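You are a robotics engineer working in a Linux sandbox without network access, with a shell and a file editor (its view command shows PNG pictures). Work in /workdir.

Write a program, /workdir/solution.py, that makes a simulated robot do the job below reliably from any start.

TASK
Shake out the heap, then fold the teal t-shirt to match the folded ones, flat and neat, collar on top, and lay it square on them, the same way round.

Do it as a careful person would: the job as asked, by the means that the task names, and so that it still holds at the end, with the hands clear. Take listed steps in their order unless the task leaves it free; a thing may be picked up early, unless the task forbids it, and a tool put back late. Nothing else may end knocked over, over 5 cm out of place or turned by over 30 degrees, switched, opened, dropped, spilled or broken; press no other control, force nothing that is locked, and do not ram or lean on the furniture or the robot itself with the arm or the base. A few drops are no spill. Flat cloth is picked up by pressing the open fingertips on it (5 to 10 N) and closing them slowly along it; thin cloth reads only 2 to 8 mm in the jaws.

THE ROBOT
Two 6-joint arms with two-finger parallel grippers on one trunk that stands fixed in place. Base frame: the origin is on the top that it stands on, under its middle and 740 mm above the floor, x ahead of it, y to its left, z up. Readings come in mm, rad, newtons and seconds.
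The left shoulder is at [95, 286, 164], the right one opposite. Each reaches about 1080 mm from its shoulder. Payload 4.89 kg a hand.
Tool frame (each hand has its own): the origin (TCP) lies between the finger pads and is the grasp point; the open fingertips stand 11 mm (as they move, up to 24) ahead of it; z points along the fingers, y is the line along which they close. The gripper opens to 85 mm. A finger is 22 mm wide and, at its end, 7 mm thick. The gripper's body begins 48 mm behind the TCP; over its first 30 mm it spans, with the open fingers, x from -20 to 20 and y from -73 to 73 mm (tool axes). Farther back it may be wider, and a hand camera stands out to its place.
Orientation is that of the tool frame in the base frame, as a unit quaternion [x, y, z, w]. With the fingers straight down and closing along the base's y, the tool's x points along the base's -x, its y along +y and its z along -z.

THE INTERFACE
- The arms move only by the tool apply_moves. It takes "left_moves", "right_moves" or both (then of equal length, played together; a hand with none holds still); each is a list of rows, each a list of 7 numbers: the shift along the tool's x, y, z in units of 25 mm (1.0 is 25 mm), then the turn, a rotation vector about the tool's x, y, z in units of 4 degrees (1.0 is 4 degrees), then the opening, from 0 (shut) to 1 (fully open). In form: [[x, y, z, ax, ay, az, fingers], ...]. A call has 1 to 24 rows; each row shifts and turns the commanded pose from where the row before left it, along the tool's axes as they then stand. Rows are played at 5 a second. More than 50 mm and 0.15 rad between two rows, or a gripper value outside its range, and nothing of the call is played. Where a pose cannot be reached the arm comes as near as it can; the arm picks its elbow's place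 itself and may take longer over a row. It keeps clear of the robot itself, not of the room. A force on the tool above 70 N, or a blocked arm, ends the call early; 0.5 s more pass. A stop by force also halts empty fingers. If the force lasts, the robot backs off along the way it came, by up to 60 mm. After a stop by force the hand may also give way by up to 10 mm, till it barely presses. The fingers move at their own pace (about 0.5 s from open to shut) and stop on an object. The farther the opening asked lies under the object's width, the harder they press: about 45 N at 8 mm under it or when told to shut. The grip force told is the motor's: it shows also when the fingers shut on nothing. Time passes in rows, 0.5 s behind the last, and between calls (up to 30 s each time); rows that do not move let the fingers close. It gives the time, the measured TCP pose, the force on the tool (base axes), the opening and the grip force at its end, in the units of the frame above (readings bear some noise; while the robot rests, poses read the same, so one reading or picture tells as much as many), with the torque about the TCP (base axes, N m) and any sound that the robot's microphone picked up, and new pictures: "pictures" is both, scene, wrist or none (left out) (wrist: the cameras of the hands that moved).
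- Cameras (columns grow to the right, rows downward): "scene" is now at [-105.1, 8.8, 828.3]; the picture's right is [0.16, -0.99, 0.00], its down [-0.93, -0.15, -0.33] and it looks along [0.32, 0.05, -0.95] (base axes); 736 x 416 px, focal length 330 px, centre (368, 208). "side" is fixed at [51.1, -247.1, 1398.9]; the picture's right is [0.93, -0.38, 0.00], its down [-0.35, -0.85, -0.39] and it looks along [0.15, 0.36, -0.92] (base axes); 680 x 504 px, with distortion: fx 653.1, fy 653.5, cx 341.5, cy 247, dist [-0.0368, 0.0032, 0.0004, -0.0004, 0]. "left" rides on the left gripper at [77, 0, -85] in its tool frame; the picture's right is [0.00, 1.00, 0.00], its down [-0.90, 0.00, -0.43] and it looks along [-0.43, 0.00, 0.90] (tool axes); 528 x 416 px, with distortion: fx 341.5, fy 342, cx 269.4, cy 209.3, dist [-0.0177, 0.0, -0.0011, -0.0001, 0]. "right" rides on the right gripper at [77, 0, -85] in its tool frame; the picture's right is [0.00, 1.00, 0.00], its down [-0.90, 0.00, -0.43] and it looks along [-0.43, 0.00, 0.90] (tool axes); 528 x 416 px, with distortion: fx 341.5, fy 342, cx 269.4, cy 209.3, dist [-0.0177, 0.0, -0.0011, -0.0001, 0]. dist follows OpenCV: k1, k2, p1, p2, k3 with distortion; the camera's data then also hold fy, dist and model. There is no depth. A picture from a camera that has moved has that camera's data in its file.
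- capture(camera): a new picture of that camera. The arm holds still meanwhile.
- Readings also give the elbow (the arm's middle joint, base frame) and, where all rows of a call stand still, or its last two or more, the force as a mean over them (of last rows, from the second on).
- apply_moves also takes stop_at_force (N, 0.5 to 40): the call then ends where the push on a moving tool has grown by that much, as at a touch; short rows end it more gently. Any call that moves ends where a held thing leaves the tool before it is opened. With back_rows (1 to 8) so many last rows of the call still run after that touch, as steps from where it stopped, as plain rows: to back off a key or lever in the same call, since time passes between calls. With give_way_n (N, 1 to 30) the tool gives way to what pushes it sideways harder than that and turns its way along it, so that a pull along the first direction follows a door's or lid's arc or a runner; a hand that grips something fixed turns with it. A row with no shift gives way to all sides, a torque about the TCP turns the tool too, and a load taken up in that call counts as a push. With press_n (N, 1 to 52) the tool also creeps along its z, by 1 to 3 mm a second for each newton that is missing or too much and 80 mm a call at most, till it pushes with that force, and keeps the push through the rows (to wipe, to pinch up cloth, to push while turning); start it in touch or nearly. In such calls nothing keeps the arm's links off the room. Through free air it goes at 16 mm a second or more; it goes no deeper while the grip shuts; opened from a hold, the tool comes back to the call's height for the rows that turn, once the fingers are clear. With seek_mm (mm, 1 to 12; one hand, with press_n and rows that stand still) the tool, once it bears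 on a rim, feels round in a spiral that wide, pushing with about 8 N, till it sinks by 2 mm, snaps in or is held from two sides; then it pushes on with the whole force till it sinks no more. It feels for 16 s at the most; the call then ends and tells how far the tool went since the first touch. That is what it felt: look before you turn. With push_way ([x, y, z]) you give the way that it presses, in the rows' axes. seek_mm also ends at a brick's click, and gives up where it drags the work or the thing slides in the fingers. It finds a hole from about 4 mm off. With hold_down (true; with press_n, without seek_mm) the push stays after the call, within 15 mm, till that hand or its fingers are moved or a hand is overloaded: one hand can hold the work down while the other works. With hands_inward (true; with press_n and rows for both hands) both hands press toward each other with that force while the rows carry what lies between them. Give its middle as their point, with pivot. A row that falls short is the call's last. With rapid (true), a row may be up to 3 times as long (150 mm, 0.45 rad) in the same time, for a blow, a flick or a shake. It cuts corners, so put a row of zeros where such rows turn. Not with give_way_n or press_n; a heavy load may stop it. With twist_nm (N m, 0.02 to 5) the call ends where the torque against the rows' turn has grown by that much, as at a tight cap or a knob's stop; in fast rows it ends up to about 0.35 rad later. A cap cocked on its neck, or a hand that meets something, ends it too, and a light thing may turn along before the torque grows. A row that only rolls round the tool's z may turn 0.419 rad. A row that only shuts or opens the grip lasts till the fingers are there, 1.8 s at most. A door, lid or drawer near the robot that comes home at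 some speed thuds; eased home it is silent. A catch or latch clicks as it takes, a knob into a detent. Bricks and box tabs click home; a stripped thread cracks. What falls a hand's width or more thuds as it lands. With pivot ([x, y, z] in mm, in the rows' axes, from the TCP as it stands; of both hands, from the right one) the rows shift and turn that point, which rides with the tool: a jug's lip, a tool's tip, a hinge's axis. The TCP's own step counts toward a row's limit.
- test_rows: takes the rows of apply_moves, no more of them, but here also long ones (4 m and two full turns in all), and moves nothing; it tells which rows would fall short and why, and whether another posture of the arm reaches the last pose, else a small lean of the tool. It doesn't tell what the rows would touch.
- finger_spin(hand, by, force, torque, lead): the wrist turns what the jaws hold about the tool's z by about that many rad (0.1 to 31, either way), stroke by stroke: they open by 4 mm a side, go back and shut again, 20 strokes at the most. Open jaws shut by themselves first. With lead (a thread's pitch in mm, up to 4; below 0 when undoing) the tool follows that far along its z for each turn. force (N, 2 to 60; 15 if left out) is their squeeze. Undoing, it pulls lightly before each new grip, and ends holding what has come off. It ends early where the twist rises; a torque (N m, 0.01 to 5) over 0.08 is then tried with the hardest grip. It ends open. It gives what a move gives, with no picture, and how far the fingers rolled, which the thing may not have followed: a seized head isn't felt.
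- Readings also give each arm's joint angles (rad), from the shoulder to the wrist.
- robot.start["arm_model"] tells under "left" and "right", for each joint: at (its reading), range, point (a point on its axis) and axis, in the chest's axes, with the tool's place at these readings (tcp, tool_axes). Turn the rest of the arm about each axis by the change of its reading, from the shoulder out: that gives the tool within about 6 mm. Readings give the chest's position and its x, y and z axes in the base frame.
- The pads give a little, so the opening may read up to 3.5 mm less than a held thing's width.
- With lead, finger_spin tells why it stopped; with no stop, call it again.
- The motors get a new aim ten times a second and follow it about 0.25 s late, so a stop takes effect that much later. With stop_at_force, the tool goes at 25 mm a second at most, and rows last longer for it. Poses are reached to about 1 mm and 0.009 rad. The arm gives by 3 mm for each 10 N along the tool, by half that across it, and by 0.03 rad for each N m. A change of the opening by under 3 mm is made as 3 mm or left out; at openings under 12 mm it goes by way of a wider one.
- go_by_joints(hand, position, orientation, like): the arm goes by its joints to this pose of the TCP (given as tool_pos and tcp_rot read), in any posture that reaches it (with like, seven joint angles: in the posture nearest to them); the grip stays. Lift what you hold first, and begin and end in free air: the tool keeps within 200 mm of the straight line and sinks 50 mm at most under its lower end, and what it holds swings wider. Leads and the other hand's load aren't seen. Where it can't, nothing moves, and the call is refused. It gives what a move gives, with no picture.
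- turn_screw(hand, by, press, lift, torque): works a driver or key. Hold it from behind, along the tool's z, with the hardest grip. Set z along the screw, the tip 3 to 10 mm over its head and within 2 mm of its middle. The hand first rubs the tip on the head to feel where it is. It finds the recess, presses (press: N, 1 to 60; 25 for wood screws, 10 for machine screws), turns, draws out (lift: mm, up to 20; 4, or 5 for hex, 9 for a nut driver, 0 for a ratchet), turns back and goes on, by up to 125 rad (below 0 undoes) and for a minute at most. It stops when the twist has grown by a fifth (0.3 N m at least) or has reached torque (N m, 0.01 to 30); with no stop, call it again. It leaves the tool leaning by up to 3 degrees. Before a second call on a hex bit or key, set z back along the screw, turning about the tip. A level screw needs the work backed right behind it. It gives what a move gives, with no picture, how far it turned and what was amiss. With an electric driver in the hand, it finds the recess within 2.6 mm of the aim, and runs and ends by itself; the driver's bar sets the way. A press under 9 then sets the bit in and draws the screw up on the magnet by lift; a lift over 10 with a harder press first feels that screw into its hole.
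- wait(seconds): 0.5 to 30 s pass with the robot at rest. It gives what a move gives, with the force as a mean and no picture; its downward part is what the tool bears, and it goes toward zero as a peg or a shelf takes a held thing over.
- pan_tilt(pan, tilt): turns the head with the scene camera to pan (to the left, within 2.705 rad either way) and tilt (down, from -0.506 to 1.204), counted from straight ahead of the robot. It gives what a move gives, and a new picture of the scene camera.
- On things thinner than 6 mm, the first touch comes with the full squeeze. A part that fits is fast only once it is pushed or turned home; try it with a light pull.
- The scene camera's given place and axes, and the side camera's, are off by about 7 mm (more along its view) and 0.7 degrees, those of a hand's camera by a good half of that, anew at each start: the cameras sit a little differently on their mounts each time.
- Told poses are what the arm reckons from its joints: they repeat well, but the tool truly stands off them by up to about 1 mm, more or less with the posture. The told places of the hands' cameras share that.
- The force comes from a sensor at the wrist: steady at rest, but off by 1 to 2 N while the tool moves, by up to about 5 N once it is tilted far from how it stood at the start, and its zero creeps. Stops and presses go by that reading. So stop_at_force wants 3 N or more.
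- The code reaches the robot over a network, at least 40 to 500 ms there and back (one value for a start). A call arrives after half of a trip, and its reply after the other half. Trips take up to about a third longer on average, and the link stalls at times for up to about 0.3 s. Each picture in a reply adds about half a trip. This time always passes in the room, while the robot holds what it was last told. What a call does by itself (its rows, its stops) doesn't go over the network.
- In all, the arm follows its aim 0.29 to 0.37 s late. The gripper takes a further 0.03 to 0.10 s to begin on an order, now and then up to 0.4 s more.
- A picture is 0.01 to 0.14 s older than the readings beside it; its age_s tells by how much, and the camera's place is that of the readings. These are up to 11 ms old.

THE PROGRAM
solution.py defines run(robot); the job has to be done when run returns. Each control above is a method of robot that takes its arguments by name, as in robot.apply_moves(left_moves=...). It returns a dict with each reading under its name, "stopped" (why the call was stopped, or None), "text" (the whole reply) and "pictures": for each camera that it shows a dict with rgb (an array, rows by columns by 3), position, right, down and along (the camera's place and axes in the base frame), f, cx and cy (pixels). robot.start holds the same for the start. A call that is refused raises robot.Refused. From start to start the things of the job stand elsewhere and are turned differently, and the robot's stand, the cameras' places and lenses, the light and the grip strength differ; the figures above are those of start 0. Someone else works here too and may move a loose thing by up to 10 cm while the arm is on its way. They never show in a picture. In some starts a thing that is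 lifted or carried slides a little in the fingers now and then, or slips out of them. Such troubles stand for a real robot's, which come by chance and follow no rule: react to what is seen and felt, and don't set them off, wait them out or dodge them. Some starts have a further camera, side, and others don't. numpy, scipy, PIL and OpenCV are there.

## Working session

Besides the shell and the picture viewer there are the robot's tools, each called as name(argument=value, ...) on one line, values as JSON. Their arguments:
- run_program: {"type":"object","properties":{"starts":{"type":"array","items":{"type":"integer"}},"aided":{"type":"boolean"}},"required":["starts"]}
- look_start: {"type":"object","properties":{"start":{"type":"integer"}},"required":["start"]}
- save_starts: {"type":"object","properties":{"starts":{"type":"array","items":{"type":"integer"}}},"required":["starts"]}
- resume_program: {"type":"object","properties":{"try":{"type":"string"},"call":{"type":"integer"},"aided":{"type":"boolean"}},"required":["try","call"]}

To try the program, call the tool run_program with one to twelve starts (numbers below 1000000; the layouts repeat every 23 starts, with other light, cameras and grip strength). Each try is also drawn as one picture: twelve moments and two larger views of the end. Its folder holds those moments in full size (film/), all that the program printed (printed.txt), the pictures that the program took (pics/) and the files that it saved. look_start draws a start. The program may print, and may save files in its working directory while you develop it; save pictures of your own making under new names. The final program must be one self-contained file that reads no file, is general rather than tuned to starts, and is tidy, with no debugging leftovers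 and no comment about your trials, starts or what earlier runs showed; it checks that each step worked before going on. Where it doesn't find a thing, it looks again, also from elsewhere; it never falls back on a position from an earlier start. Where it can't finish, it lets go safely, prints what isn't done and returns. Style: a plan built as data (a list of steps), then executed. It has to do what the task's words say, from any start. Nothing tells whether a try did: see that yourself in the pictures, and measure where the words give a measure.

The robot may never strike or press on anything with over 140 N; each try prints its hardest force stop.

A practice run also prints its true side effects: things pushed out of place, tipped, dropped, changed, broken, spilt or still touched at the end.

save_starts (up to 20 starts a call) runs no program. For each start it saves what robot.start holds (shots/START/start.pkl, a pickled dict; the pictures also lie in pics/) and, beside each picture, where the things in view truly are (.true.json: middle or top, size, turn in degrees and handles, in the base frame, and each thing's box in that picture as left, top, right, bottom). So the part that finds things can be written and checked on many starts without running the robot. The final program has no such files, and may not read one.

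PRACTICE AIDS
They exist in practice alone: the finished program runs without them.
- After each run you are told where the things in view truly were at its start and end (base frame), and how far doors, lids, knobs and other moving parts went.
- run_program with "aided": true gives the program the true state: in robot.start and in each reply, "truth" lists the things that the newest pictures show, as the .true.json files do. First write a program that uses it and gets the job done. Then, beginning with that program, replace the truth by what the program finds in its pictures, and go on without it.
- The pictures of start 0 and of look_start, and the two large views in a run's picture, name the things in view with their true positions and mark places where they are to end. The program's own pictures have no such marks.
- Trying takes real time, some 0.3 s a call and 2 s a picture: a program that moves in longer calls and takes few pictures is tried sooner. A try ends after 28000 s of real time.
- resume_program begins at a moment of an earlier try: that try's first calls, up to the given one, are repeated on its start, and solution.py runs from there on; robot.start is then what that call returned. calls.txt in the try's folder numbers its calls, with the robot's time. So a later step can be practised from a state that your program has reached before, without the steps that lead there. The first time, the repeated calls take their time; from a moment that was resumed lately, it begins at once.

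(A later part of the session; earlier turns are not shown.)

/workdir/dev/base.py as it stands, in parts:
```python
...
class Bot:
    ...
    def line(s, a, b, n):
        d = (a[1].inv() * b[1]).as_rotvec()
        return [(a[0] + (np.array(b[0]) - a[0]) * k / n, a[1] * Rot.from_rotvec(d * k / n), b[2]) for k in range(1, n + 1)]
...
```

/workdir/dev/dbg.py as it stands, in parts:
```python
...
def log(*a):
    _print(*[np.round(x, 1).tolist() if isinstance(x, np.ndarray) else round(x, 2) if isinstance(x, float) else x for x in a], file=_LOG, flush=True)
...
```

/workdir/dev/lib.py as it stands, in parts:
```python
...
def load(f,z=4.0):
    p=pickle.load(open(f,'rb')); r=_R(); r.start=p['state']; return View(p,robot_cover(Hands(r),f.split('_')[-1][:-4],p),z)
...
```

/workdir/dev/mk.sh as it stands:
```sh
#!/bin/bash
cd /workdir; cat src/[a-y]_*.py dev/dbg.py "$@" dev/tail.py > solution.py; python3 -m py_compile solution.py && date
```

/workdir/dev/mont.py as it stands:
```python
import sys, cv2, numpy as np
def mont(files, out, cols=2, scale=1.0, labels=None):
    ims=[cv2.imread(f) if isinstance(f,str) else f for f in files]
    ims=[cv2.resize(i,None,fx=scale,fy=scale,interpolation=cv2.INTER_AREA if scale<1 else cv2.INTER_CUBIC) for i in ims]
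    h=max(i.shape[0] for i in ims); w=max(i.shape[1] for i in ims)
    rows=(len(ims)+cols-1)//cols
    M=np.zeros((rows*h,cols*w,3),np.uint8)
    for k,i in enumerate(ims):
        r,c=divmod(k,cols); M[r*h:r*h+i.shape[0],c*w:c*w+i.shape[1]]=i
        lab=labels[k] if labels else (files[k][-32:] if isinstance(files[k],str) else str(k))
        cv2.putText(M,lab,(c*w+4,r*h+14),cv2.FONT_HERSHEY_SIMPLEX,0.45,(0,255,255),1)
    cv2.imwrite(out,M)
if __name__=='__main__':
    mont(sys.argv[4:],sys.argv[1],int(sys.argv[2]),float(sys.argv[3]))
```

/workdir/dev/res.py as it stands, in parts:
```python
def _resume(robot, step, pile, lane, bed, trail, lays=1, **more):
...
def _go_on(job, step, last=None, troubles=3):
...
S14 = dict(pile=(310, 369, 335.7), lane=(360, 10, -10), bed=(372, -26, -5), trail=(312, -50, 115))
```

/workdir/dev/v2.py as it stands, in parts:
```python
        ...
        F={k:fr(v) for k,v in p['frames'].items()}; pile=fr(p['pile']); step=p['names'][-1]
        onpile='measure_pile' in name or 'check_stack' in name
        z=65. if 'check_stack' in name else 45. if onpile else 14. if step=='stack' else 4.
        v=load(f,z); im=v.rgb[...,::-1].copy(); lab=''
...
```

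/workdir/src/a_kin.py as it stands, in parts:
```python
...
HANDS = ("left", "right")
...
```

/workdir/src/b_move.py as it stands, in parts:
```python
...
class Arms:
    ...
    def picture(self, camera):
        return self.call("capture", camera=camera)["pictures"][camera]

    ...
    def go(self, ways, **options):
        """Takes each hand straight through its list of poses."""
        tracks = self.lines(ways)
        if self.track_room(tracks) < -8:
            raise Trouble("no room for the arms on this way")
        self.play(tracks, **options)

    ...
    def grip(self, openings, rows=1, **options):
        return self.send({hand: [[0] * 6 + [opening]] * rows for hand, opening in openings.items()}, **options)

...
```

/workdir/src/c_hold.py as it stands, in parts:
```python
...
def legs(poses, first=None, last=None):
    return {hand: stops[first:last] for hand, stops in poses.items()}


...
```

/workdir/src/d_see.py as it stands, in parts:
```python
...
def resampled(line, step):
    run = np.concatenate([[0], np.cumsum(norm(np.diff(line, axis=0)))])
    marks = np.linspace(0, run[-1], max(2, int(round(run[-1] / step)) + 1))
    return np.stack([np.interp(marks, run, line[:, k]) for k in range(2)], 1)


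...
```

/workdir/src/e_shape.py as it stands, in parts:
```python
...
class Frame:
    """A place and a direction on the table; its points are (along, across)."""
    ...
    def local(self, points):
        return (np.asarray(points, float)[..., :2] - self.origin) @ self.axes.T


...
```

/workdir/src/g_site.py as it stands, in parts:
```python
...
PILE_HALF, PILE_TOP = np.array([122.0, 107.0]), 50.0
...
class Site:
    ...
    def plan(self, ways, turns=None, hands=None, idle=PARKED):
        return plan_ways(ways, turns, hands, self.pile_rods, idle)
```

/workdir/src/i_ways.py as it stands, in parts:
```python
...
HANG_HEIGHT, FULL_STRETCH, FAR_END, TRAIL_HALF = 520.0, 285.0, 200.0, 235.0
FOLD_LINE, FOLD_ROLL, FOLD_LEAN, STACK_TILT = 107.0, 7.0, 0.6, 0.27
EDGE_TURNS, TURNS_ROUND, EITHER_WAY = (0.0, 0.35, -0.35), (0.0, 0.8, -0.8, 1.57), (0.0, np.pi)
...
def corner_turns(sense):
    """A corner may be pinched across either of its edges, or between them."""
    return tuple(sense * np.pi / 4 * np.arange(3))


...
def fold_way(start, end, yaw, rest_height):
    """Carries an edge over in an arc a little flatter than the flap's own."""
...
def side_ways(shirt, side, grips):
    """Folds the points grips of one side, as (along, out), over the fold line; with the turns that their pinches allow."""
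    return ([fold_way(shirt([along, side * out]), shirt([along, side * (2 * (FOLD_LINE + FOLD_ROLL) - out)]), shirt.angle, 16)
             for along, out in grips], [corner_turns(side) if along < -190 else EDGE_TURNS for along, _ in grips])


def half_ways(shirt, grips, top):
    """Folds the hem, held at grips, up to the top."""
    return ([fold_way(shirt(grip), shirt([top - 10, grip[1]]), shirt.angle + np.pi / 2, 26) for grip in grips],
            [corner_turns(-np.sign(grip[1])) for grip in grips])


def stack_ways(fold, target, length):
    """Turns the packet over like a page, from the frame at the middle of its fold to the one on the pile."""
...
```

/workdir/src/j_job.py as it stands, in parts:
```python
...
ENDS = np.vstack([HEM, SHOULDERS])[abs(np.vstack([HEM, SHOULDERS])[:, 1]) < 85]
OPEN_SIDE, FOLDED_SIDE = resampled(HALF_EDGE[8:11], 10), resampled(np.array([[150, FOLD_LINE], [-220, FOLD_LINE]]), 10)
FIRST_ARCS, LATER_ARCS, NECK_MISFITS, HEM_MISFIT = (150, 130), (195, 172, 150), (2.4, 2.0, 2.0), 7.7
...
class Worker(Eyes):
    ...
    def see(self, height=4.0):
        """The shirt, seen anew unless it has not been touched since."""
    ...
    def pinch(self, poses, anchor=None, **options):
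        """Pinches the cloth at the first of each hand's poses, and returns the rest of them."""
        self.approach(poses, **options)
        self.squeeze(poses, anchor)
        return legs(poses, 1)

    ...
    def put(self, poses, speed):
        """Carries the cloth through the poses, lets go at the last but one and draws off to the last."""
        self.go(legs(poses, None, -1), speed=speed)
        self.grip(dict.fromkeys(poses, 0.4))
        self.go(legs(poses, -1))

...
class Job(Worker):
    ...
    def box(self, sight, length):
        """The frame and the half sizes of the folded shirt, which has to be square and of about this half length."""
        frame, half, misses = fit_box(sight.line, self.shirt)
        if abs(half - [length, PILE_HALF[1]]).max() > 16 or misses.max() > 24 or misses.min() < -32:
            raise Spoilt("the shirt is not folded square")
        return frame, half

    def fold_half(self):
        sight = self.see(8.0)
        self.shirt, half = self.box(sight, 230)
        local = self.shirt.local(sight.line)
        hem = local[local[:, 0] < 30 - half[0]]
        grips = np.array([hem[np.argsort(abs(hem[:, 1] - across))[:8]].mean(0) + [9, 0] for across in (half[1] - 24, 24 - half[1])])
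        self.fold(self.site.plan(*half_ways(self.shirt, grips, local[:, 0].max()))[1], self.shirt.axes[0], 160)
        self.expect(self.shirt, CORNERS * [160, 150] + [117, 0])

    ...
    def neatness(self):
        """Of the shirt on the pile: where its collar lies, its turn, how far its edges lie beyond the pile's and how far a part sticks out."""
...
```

View /workdir/dev/b.png

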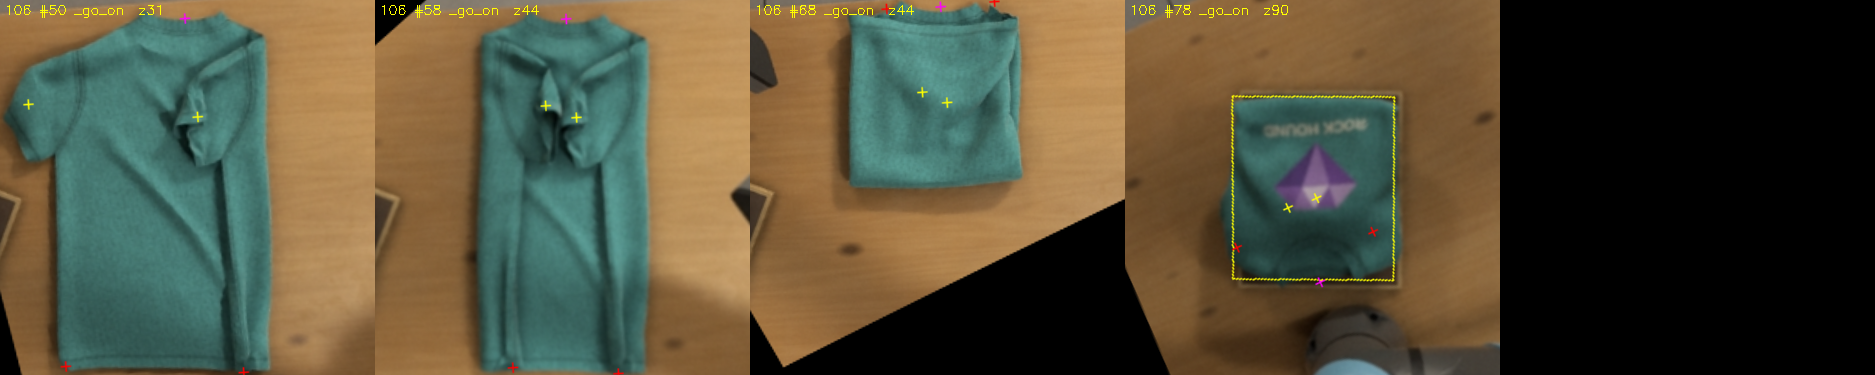

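View /workdir/runs/018_start106/film.png

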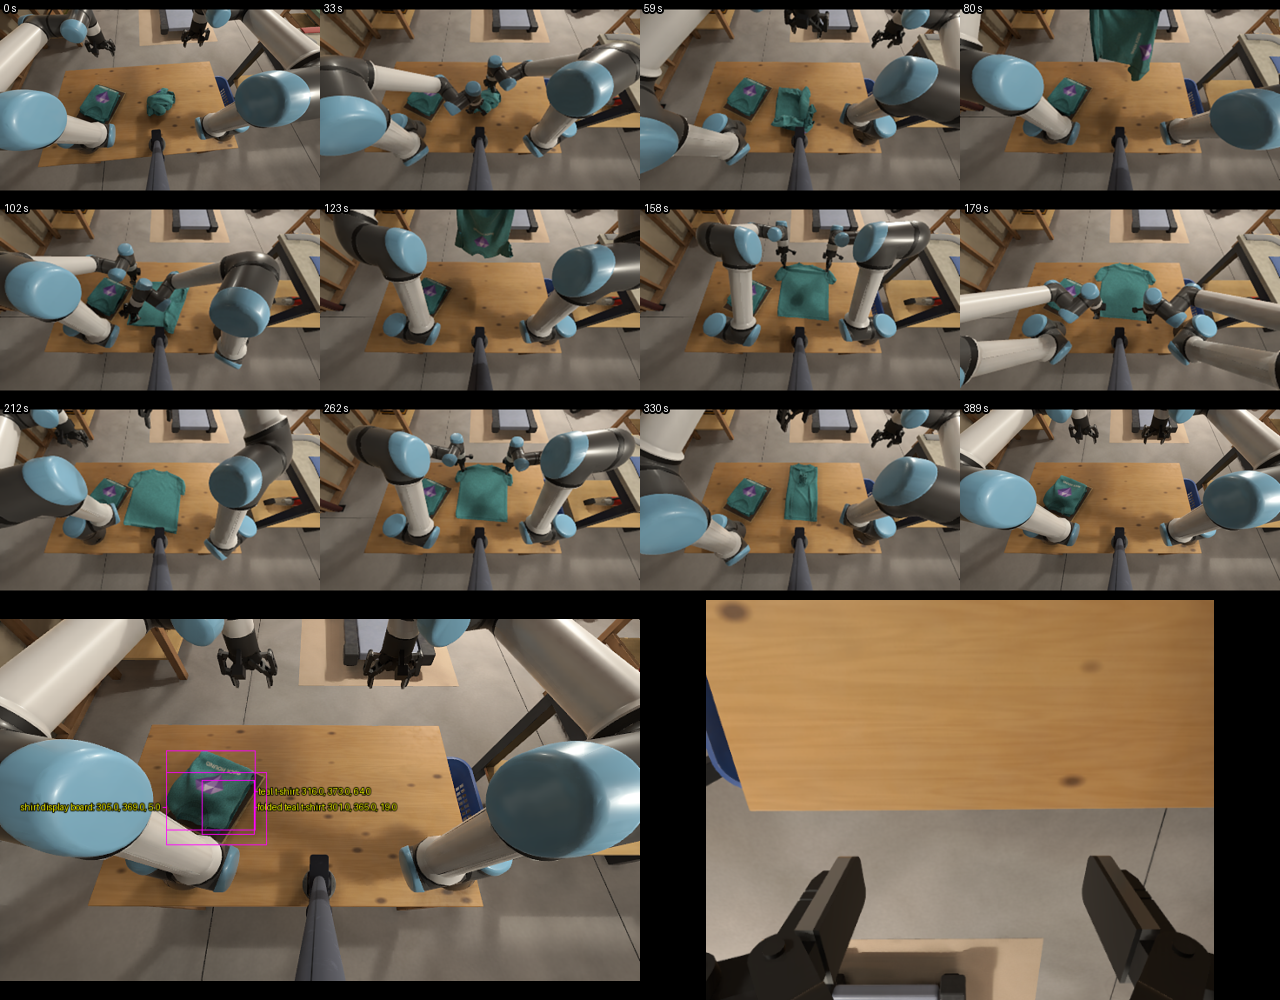

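```bash
cd /workdir && ROW=1 HALF=270 python3 dev/v2.py 5 1.35 'see<(check_flat|fold|stack)|check_stack' 017_start103 017_start106 017_start93; grep truth runs/017_start103/log.txt | tail -6 | cut -c1-220
```

```text
     truth [[122.0, -207.0, 12.0], [121.0, 138.0, 6.0], [475.0, 240.0, 9.0], [475.0, -279.0, 1.0]] neck [571.0, -19.0, 2.0] open 0.96 top 22.0
     truth [[117.0, -89.0, 10.0], [119.0, 124.0, 6.0], [479.0, 226.0, 9.0], [465.0, 0.0, 10.0]] neck [574.0, -27.0, 2.0] open 0.75 top 32.0
     truth [[113.0, -74.0, 10.0], [117.0, 18.0, 18.0], [476.0, -61.0, 25.0], [464.0, -5.0, 7.0]] neck [572.0, -31.0, 2.0] open 0.56 top 30.0
     truth [[560.0, -84.0, 13.0], [560.0, 17.0, 16.0], [469.0, -62.0, 23.0], [453.0, -4.0, 7.0]] neck [570.0, -30.0, 2.0] open 0.29 top 37.0
     truth [[560.0, -84.0, 13.0], [560.0, 17.0, 16.0], [469.0, -62.0, 23.0], [453.0, -4.0, 7.0]] neck [570.0, -30.0, 2.0] open 0.29 top 37.0
     truth [[320.0, 315.0, 56.0], [319.0, 470.0, 66.0], [345.0, 372.0, 56.0], [342.0, 415.0, 68.0]] neck [260.0, 379.0, 36.0] open 0.31 top 88.0
```

View /workdir/dev/a.png

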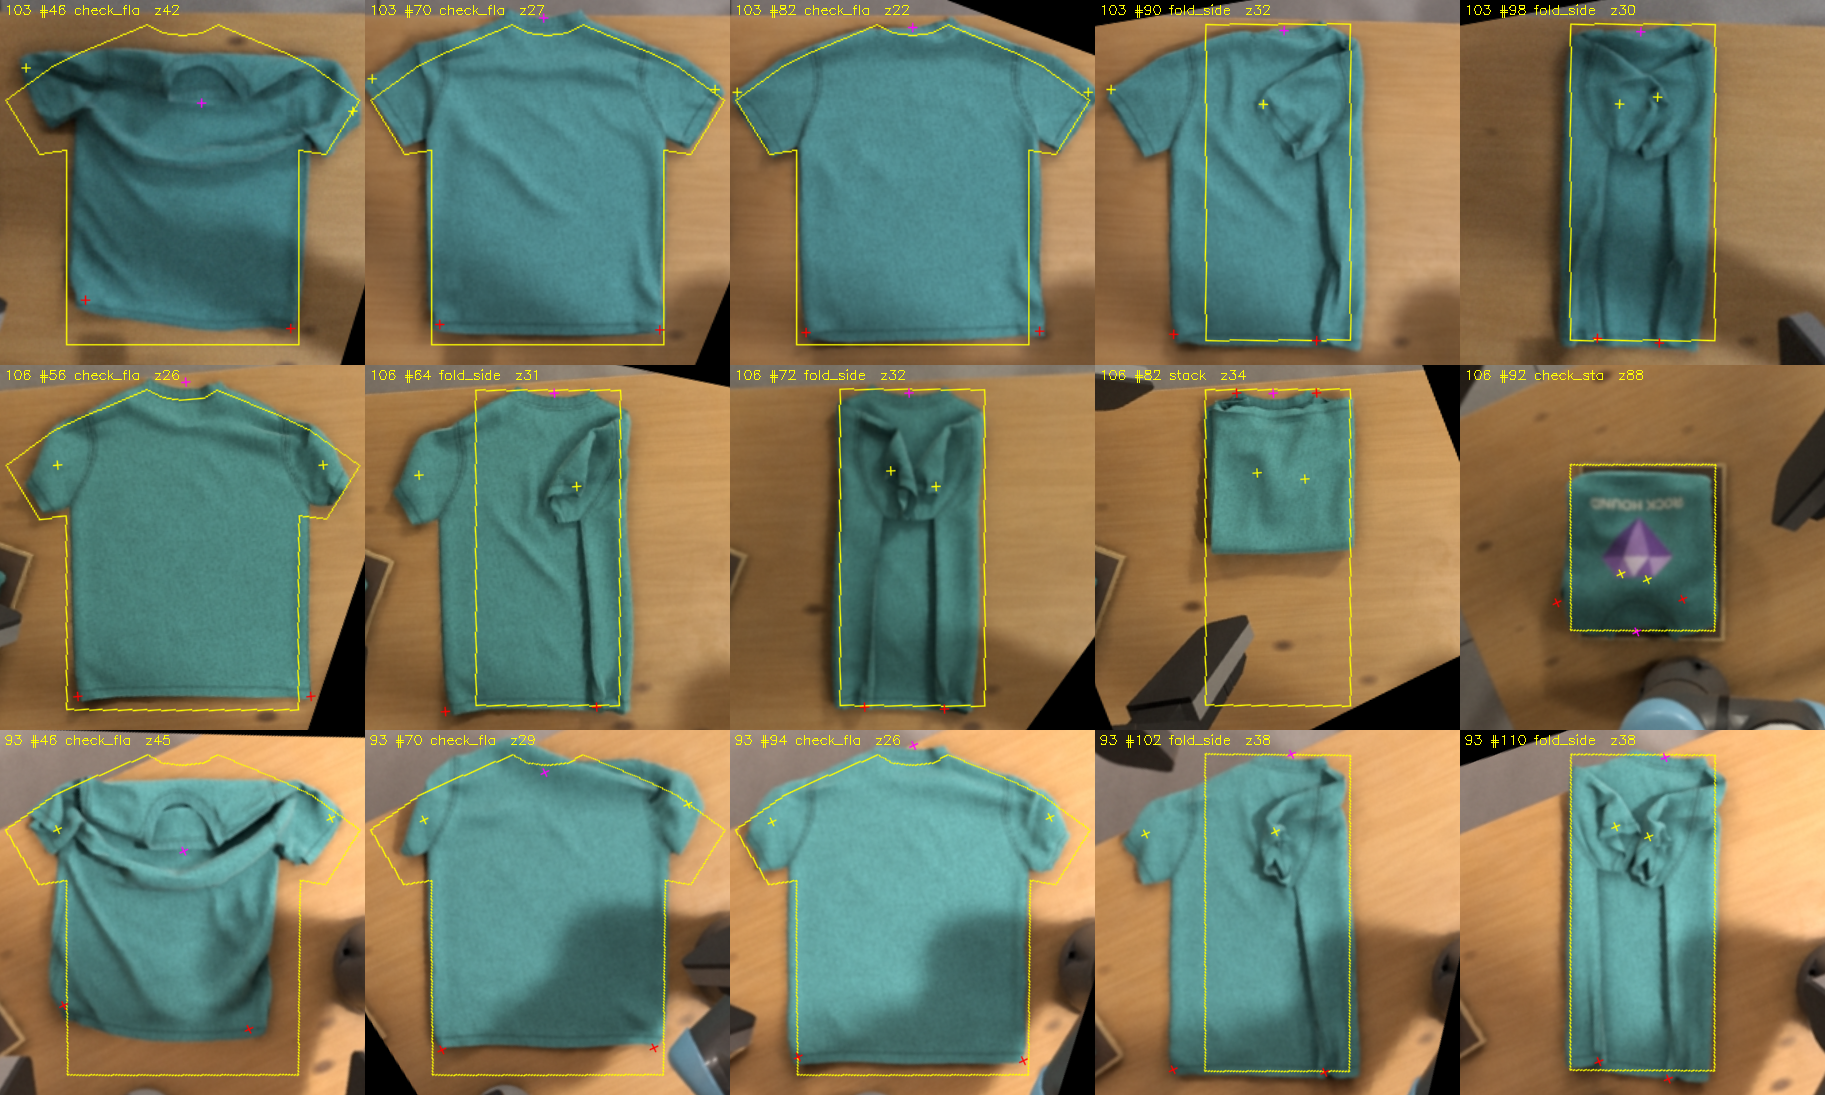

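```bash
cd /workdir && python3 - <<'E'
s=open('src/i_ways.py').read()
s=s.replace("FOLD_LINE, FOLD_ROLL, FOLD_LEAN, STACK_TILT = 107.0, 7.0, 0.6, 0.27","FOLD_LINE, FOLD_TAPER, FOLD_ROLL, FOLD_LEAN, STACK_TILT, HEM_OVER = 107.0, 0.0, 7.0, 0.6, 0.27, -10.0")
s=s.replace('''    return ([fold_way(shirt([along, side * out]), shirt([along, side * (2 * (FOLD_LINE + FOLD_ROLL) - out)]), shirt.angle, 16)
             for along, out in grips], [corner_turns(side) if along < -190 else EDGE_TURNS for along, _ in grips])''',
'''    line = Frame((0, FOLD_LINE + FOLD_ROLL), FOLD_TAPER)
    return ([fold_way(*shirt(np.array([grip, line(line.local(grip) * [1, -1])]) * [1, side]), shirt.angle, 16) for grip in grips],
            [corner_turns(side) if along < -190 else EDGE_TURNS for along, _ in grips])''')
s=s.replace("shirt([top - 10, grip[1]])","shirt([top + HEM_OVER, grip[1]])")
open('src/i_ways.py','w').write(s)
s=open('src/j_job.py').read()
s=s.replace('''resampled(np.array([[150, FOLD_LINE], [-220, FOLD_LINE]]), 10)''','''Frame((0, FOLD_LINE), FOLD_TAPER)(np.outer(range(-220, 160, 10), [1, 0]))''')
s=s.replace('''        hem = local[local[:, 0] < 30 - half[0]]
        grips = np.array([hem[np.argsort(abs(hem[:, 1] - across))[:8]].mean(0) + [9, 0] for across in (half[1] - 24, 24 - half[1])])''',
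'''        hem = local[local[:, 0] < 30 - half[0]]
        grips = np.array([hem[np.argsort(abs(hem[:, 1] - across))[:8]].mean(0) + [9, 0] for across in (hem[:, 1].max() - 24, hem[:, 1].min() + 24)])''')
s=s.replace("if abs(half - [length, PILE_HALF[1]]).max() > 16 or","if abs(half - [length, FOLD_LINE + 2]).max() > 16 or")
open('src/j_job.py','w').write(s)
E
cat > dev/r1.py <<'E'
RUN = int(_re.findall(r"(\d+)_start", _os.getcwd() + "/0_start")[0])
def shots(job, cams=("left", "right", "scene")):
    for c in cams: job.picture(c)
def stack2(self):
    packet, half = self.box(self.see(18.0), PILE_HALF[0])
    ways, turns = stack_ways(Frame(packet([-half[0], 0]), packet.angle), Frame(self.site.pile([half[0], 0]), self.site.pile.angle), 2 * half[0])
    poses = self.pinch(self.site.plan(ways, turns)[1], packet.origin)
    shots(self, HANDS)
    self.go(legs(poses, None, 2), speed=180, rest=2)
    shots(self)
    self.go(legs(poses, 2, -5), speed=180, rest=2)
    shots(self)
    self.go(legs(poses, -5, -3), speed=120)
    shots(self)
    self.put(legs(poses, -3), 120)
def run(robot):
    global FOLD_LINE, FOLD_TAPER, HEM_OVER, FOLDED_SIDE
    FOLD_LINE, FOLD_TAPER, HEM_OVER = [(101, 0.0, 15), (97, 0.035, 15)][RUN % 2]
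    FOLDED_SIDE = Frame((0, FOLD_LINE), FOLD_TAPER)(np.outer(range(-220, 160, 10), [1, 0]))
    log("variant", RUN, FOLD_LINE, FOLD_TAPER, HEM_OVER, _time.ctime())
    job = _resume(robot, None, **S14)
    _go_on(job, "check that it lies flat", "fold it in half")
    stack2(job)
    job.neatness()
    log(_time.ctime())
E
dev/mk.sh dev/res.py dev/r1.py
```

```text
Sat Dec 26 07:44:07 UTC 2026
```

resume_program(try="017_start106", call=56, aided=true)

```text
start 106: the program ran to its end; ended at 281 s after 52 calls; force stops 0; side effects: none; picture: runs/019_start106/film.png
truly, at the start (base frame, mm): teal t-shirt middle [288.0, -47.0, 30.0], its own corners (two of the hem, then the upper outer ends) [[209.0, -37.0, 2.0], [281.0, -77.0, 5.0], [287.0, -134.0, 1.0], [222.0, 34.0, 1.0]], the middle of its top edge [390.0, -59.0, 9.0], 18% lying open; folded teal t-shirt middle [311.0, 369.0, 40.0], turned 66.0 degrees; folded teal t-shirt middle [301.0, 365.0, 19.0], turned 64.0 degrees; shirt display board middle [305.0, 369.0, 5.0], turned 65.0 degrees
truly, at the end (base frame, mm): teal t-shirt middle [324.0, 373.0, 66.0], its own corners (two of the hem, then the upper outer ends) [[211.0, 366.0, 65.0], [254.0, 482.0, 55.0], [328.0, 440.0, 67.0], [295.0, 359.0, 60.0]], the middle of its top edge [216.0, 419.0, 52.0], 28% lying open; folded teal t-shirt middle [311.0, 369.0, 40.0], turned 66.0 degrees
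```

resume_program(try="017_start106", call=56, aided=true)

```text
start 106: the program ran to its end; ended at 279 s after 52 calls; force stops 0; side effects: none; picture: runs/020_start106/film.png
truly, at the start (base frame, mm): teal t-shirt middle [288.0, -47.0, 30.0], its own corners (two of the hem, then the upper outer ends) [[209.0, -37.0, 2.0], [281.0, -77.0, 5.0], [287.0, -134.0, 1.0], [222.0, 34.0, 1.0]], the middle of its top edge [390.0, -59.0, 9.0], 18% lying open; folded teal t-shirt middle [311.0, 369.0, 40.0], turned 66.0 degrees; folded teal t-shirt middle [301.0, 365.0, 19.0], turned 64.0 degrees; shirt display board middle [305.0, 369.0, 5.0], turned 65.0 degrees
truly, at the end (base frame, mm): teal t-shirt middle [328.0, 371.0, 63.0], its own corners (two of the hem, then the upper outer ends) [[191.0, 362.0, 70.0], [276.0, 512.0, 18.0], [332.0, 445.0, 63.0], [324.0, 365.0, 59.0]], the middle of its top edge [214.0, 410.0, 58.0], 30% lying open
```

```bash
cd /workdir; for r in 019 020; do grep -E 'variant|Dec|fit_box|neatness \[|!!|squeeze<pinch<stack|flatness' runs/${r}_start106/log.txt | cut -c1-200; grep truth runs/${r}_start106/log.txt | tail -1; done; ROW=1 HALF=270 python3 dev/v2.py 5 1.35 'see<(check_flat|fold|stack)|neatness' 019_start106 020_start106; cp dev/a.png dev/b.png
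cat > dev/v6.py <<'E'
# usage: v6.py cols scale filter rundirs : raw pictures
exec(open('/workdir/dev/lib.py').read())
import os,re
cols,scale,flt=int(sys.argv[1]),float(sys.argv[2]),sys.argv[3]; ims=[];labs=[]
for pat in sys.argv[4:]:
  for d in sorted(glob.glob('/workdir/runs/'+pat)):
    for f in sorted(glob.glob(d+'/p[0-9]*.pkl')):
        p=pickle.load(open(f,'rb'))
        if not re.search(flt,'<'.join(p['names'])+' '+f): continue
        im=p['rgb'][...,::-1].copy()
        if im.shape[1]>700: im=im[:,60:588]
        im=np.uint8(255*(im/255.)**0.75)
        ims.append(cv2.resize(im,None,fx=scale,fy=scale,interpolation=cv2.INTER_AREA)); labs.append(os.path.basename(d)[:3]+' '+os.path.basename(f)[1:-4])
mont(ims,'/workdir/dev/a.png',cols,1,labs)
E
python3 dev/v6.py 6 0.6 'shots' 019_start106 020_start106
```

```text
variant 19 97 0.04 15 Sat Dec 26 07:44:54 2026
     flatness [4.476, 3.222, 5.641, 0.028, 0.0, 235.435]
     fit_box [385. -38.] -5 size [460. 199.] out 14 in -17
     fit_box [518. -49.] -3 size [231. 200.] out 5 in -13
#31 t=253.1 real=299 cpu=5  squeeze<pinch<stack2 | l [437, 35, 12] F[-2.0, -1.0, 6.8] w7.2 | r [428, -124, 12] F[-0.9, 0.2, 6.7] w8.8
     fit_box [321. 369.] 334 size [225. 210.] out 14 in -9
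     neatness [-101.36, 12.44, -0.05, 6.65, 13.76]
Sat Dec 26 07:52:20 2026
     truth [[211.0, 366.0, 65.0], [254.0, 482.0, 55.0], [328.0, 440.0, 67.0], [295.0, 359.0, 60.0]] neck [216.0, 419.0, 52.0] open 0.28 top 91.0
variant 20 101 0.0 15 Sat Dec 26 07:53:06 2026
     flatness [4.382, 3.215, 6.177, 0.028, 0.0, 235.52]
     fit_box [385. -44.] -4 size [460. 212.] out 14 in -17
     fit_box [525. -53.] -3 size [227. 213.] out 9 in -13
#31 t=251.9 real=305 cpu=5  squeeze<pinch<stack2 | l [447, 31, 12] F[-1.7, -0.4, 5.1] w8.3 | r [437, -127, 12] F[-0.9, -0.3, 7.1] w8.8
     fit_box [321. 368.] 335 size [230. 215.] out 9 in -12
     neatness [-97.91, -2.48, 0.06, 6.89, 9.16]
Sat Dec 26 08:00:51 2026
     truth [[191.0, 362.0, 70.0], [276.0, 512.0, 18.0], [332.0, 445.0, 63.0], [324.0, 365.0, 59.0]] neck [214.0, 410.0, 58.0] open 0.3 top 85.0
```

View /workdir/dev/b.png

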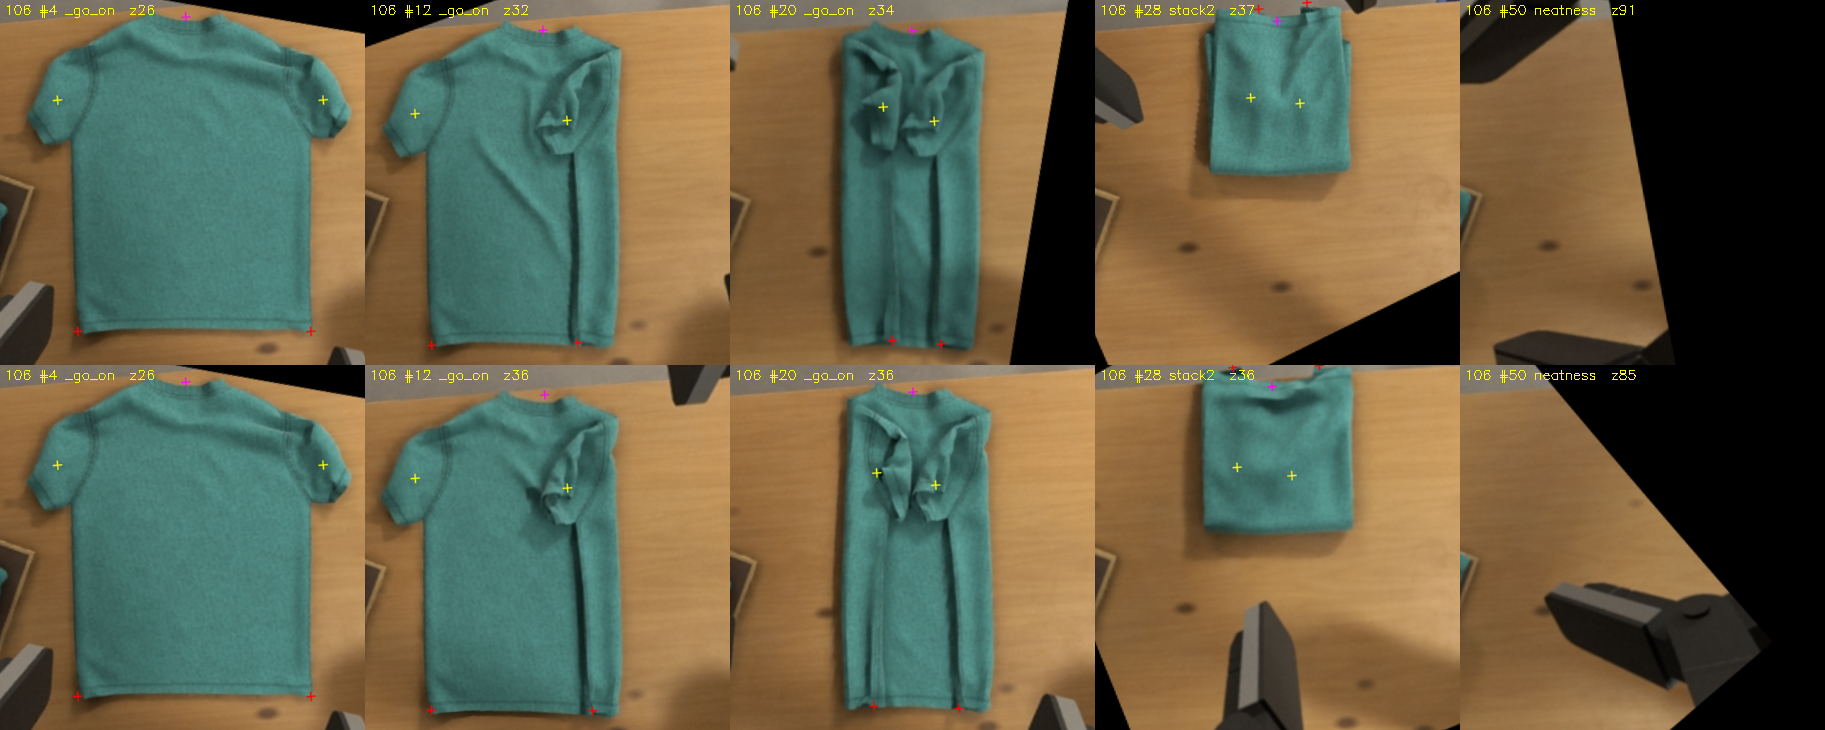

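View /workdir/dev/a.png

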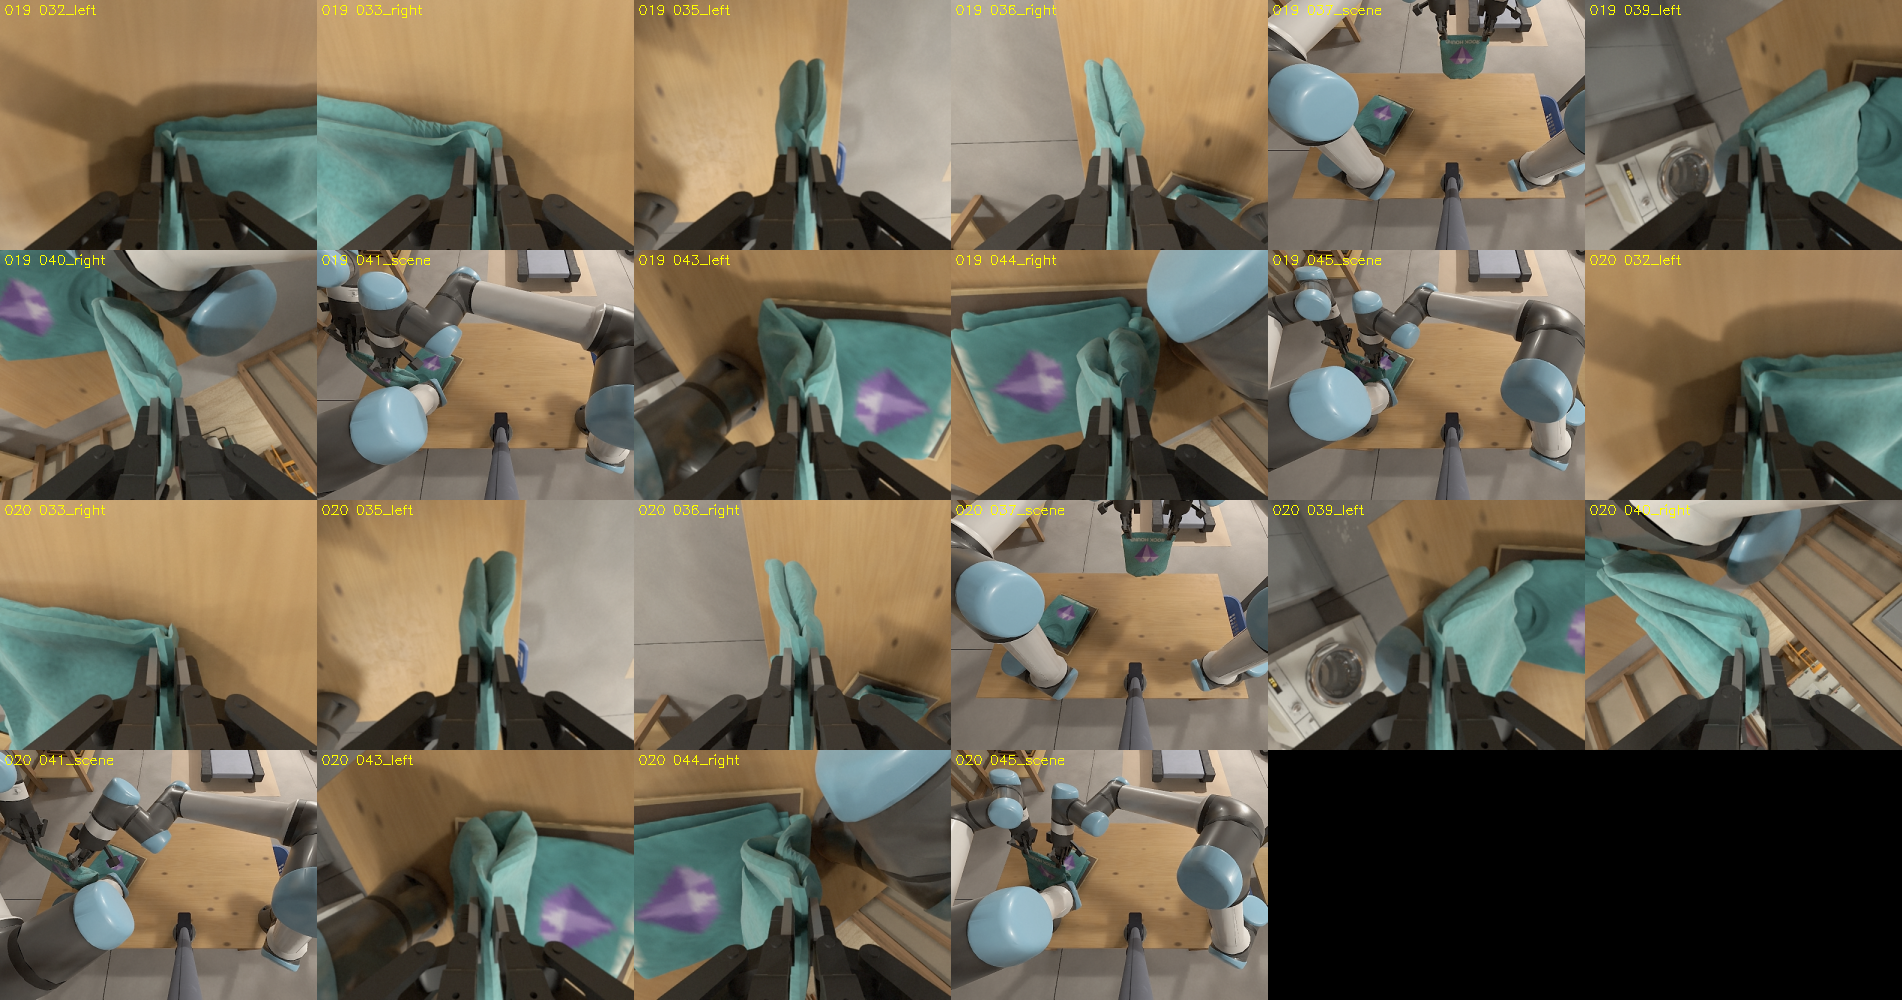

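```bash
cd /workdir && sed -i "s/onpile='measure_pile' in name or 'check_stack' in name/onpile='measure_pile' in name or 'check_stack' in name or 'neatness' in name/; s/z=65. if 'check_stack' in name else/z=65. if 'check_stack' in name or 'neatness' in name else/" dev/v2.py && HALF=180 python3 dev/v2.py 6 1.7 'neatness|check_stack' 017_start103 017_start106 017_start93 018_start106 019_start106 020_start106; cat /tmp/t4.txt | head -30; cat dev/t4.py dev/planshow.py; ls /tmp/frames*.pkl | wc -l
```

```text
0 lane 25 [258  82] bed -55 [258  64] 3+13s
1 lane 0 [ 264 -140] bed -25 [ 258 -188] 2+8s
2 lane 35 [198  28] bed -45 [282  58] 3+20s
3 lane 30 [180  -8] bed -45 [270  64] 2+18s
4 lane -20 [306 -68] bed -10 [348 -74] 2+9s
5 lane -15 [270 -98] bed -15 [ 294 -152] 2+11s
6 lane 0 [372  46] bed 35 [324 202] 3+25s
7 lane 30 [162 -26] bed -65 [252  40] 3+12s
8 lane -40 [252  40] bed -55 [276  46] 15+79s
9 lane -45 [246  28] bed -55 [264  52] 24+30s
10 lane -40 [156 -38] bed None 3+21s
11 lane -5 [330  -2] bed 0 [354 -20] 3+10s
12 lane -20 [354 -32] bed -15 [372 -56] 3+12s
13 lane -5 [282 -50] bed -10 [ 300 -128] 3+13s
14 lane -5 [366 -20] bed -5 [372 -26] 3+11s
15 lane -35 [156 -32] bed -55 [264  34] 2+22s
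16 lane -10 [330 -26] bed -10 [366 -44] 3+10s
17 lane -40 [150 -50] bed -60 [240  46] 2+19s
18 lane 0 [294  34] bed -10 [ 300 -128] 3+18s
19 lane 35 [162 -26] bed -60 [258  40] 3+7s
20 lane -5 [354  -8] bed 0 [366 -26] 3+10s
21 lane 0 [330 -38] bed -5 [354 -62] 3+12s
22 lane 5 [348  64] bed 40 [300 220] 3+21s
exec(open('/workdir/dev/lib.py').read())
import time
for n in map(int,sys.argv[1:]):
    v,table,G=site_of(n); site=Site(table,G); t=time.time(); lane=choose_lane(site); t1=time.time(); bed=choose_bed(site)
    im=v.rgb[...,::-1].copy(); draw(im,G(CORNERS*BOARD_HALF),(0,0,255))
    if bed: draw(im,bed(EDGE),(0,255,255))
    if lane: draw(im,lane(np.vstack([LANE_EDGE,LANE_EDGE[::-1]*[1,-1]])),(255,255,255))
    f=lambda F:F and '%.0f %s'%(np.degrees(F.angle),F.origin.astype(int))
    print(n,'lane',f(lane),'bed',f(bed),'%.0f+%.0fs'%(t1-t,time.time()-t1),flush=True)
    pickle.dump((crop(im,-200,700,-500,500),'%d bed %s lane %s'%(n,f(bed),lane and round(np.degrees(lane.angle)))),open(f'/tmp/plan{n}.pkl','wb'))
    pickle.dump([F and (F.origin,F.angle) for F in (lane,bed)],open(f'/tmp/frames{n}.pkl','wb'))
import sys,pickle; sys.path.insert(0,'/workdir/dev')
from mont import mont
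d=[pickle.load(open(f'/tmp/plan{n}.pkl','rb')) for n in sys.argv[1:]]
mont([a for a,b in d],'/workdir/dev/a.png',4,0.9,[b for a,b in d])
23
```

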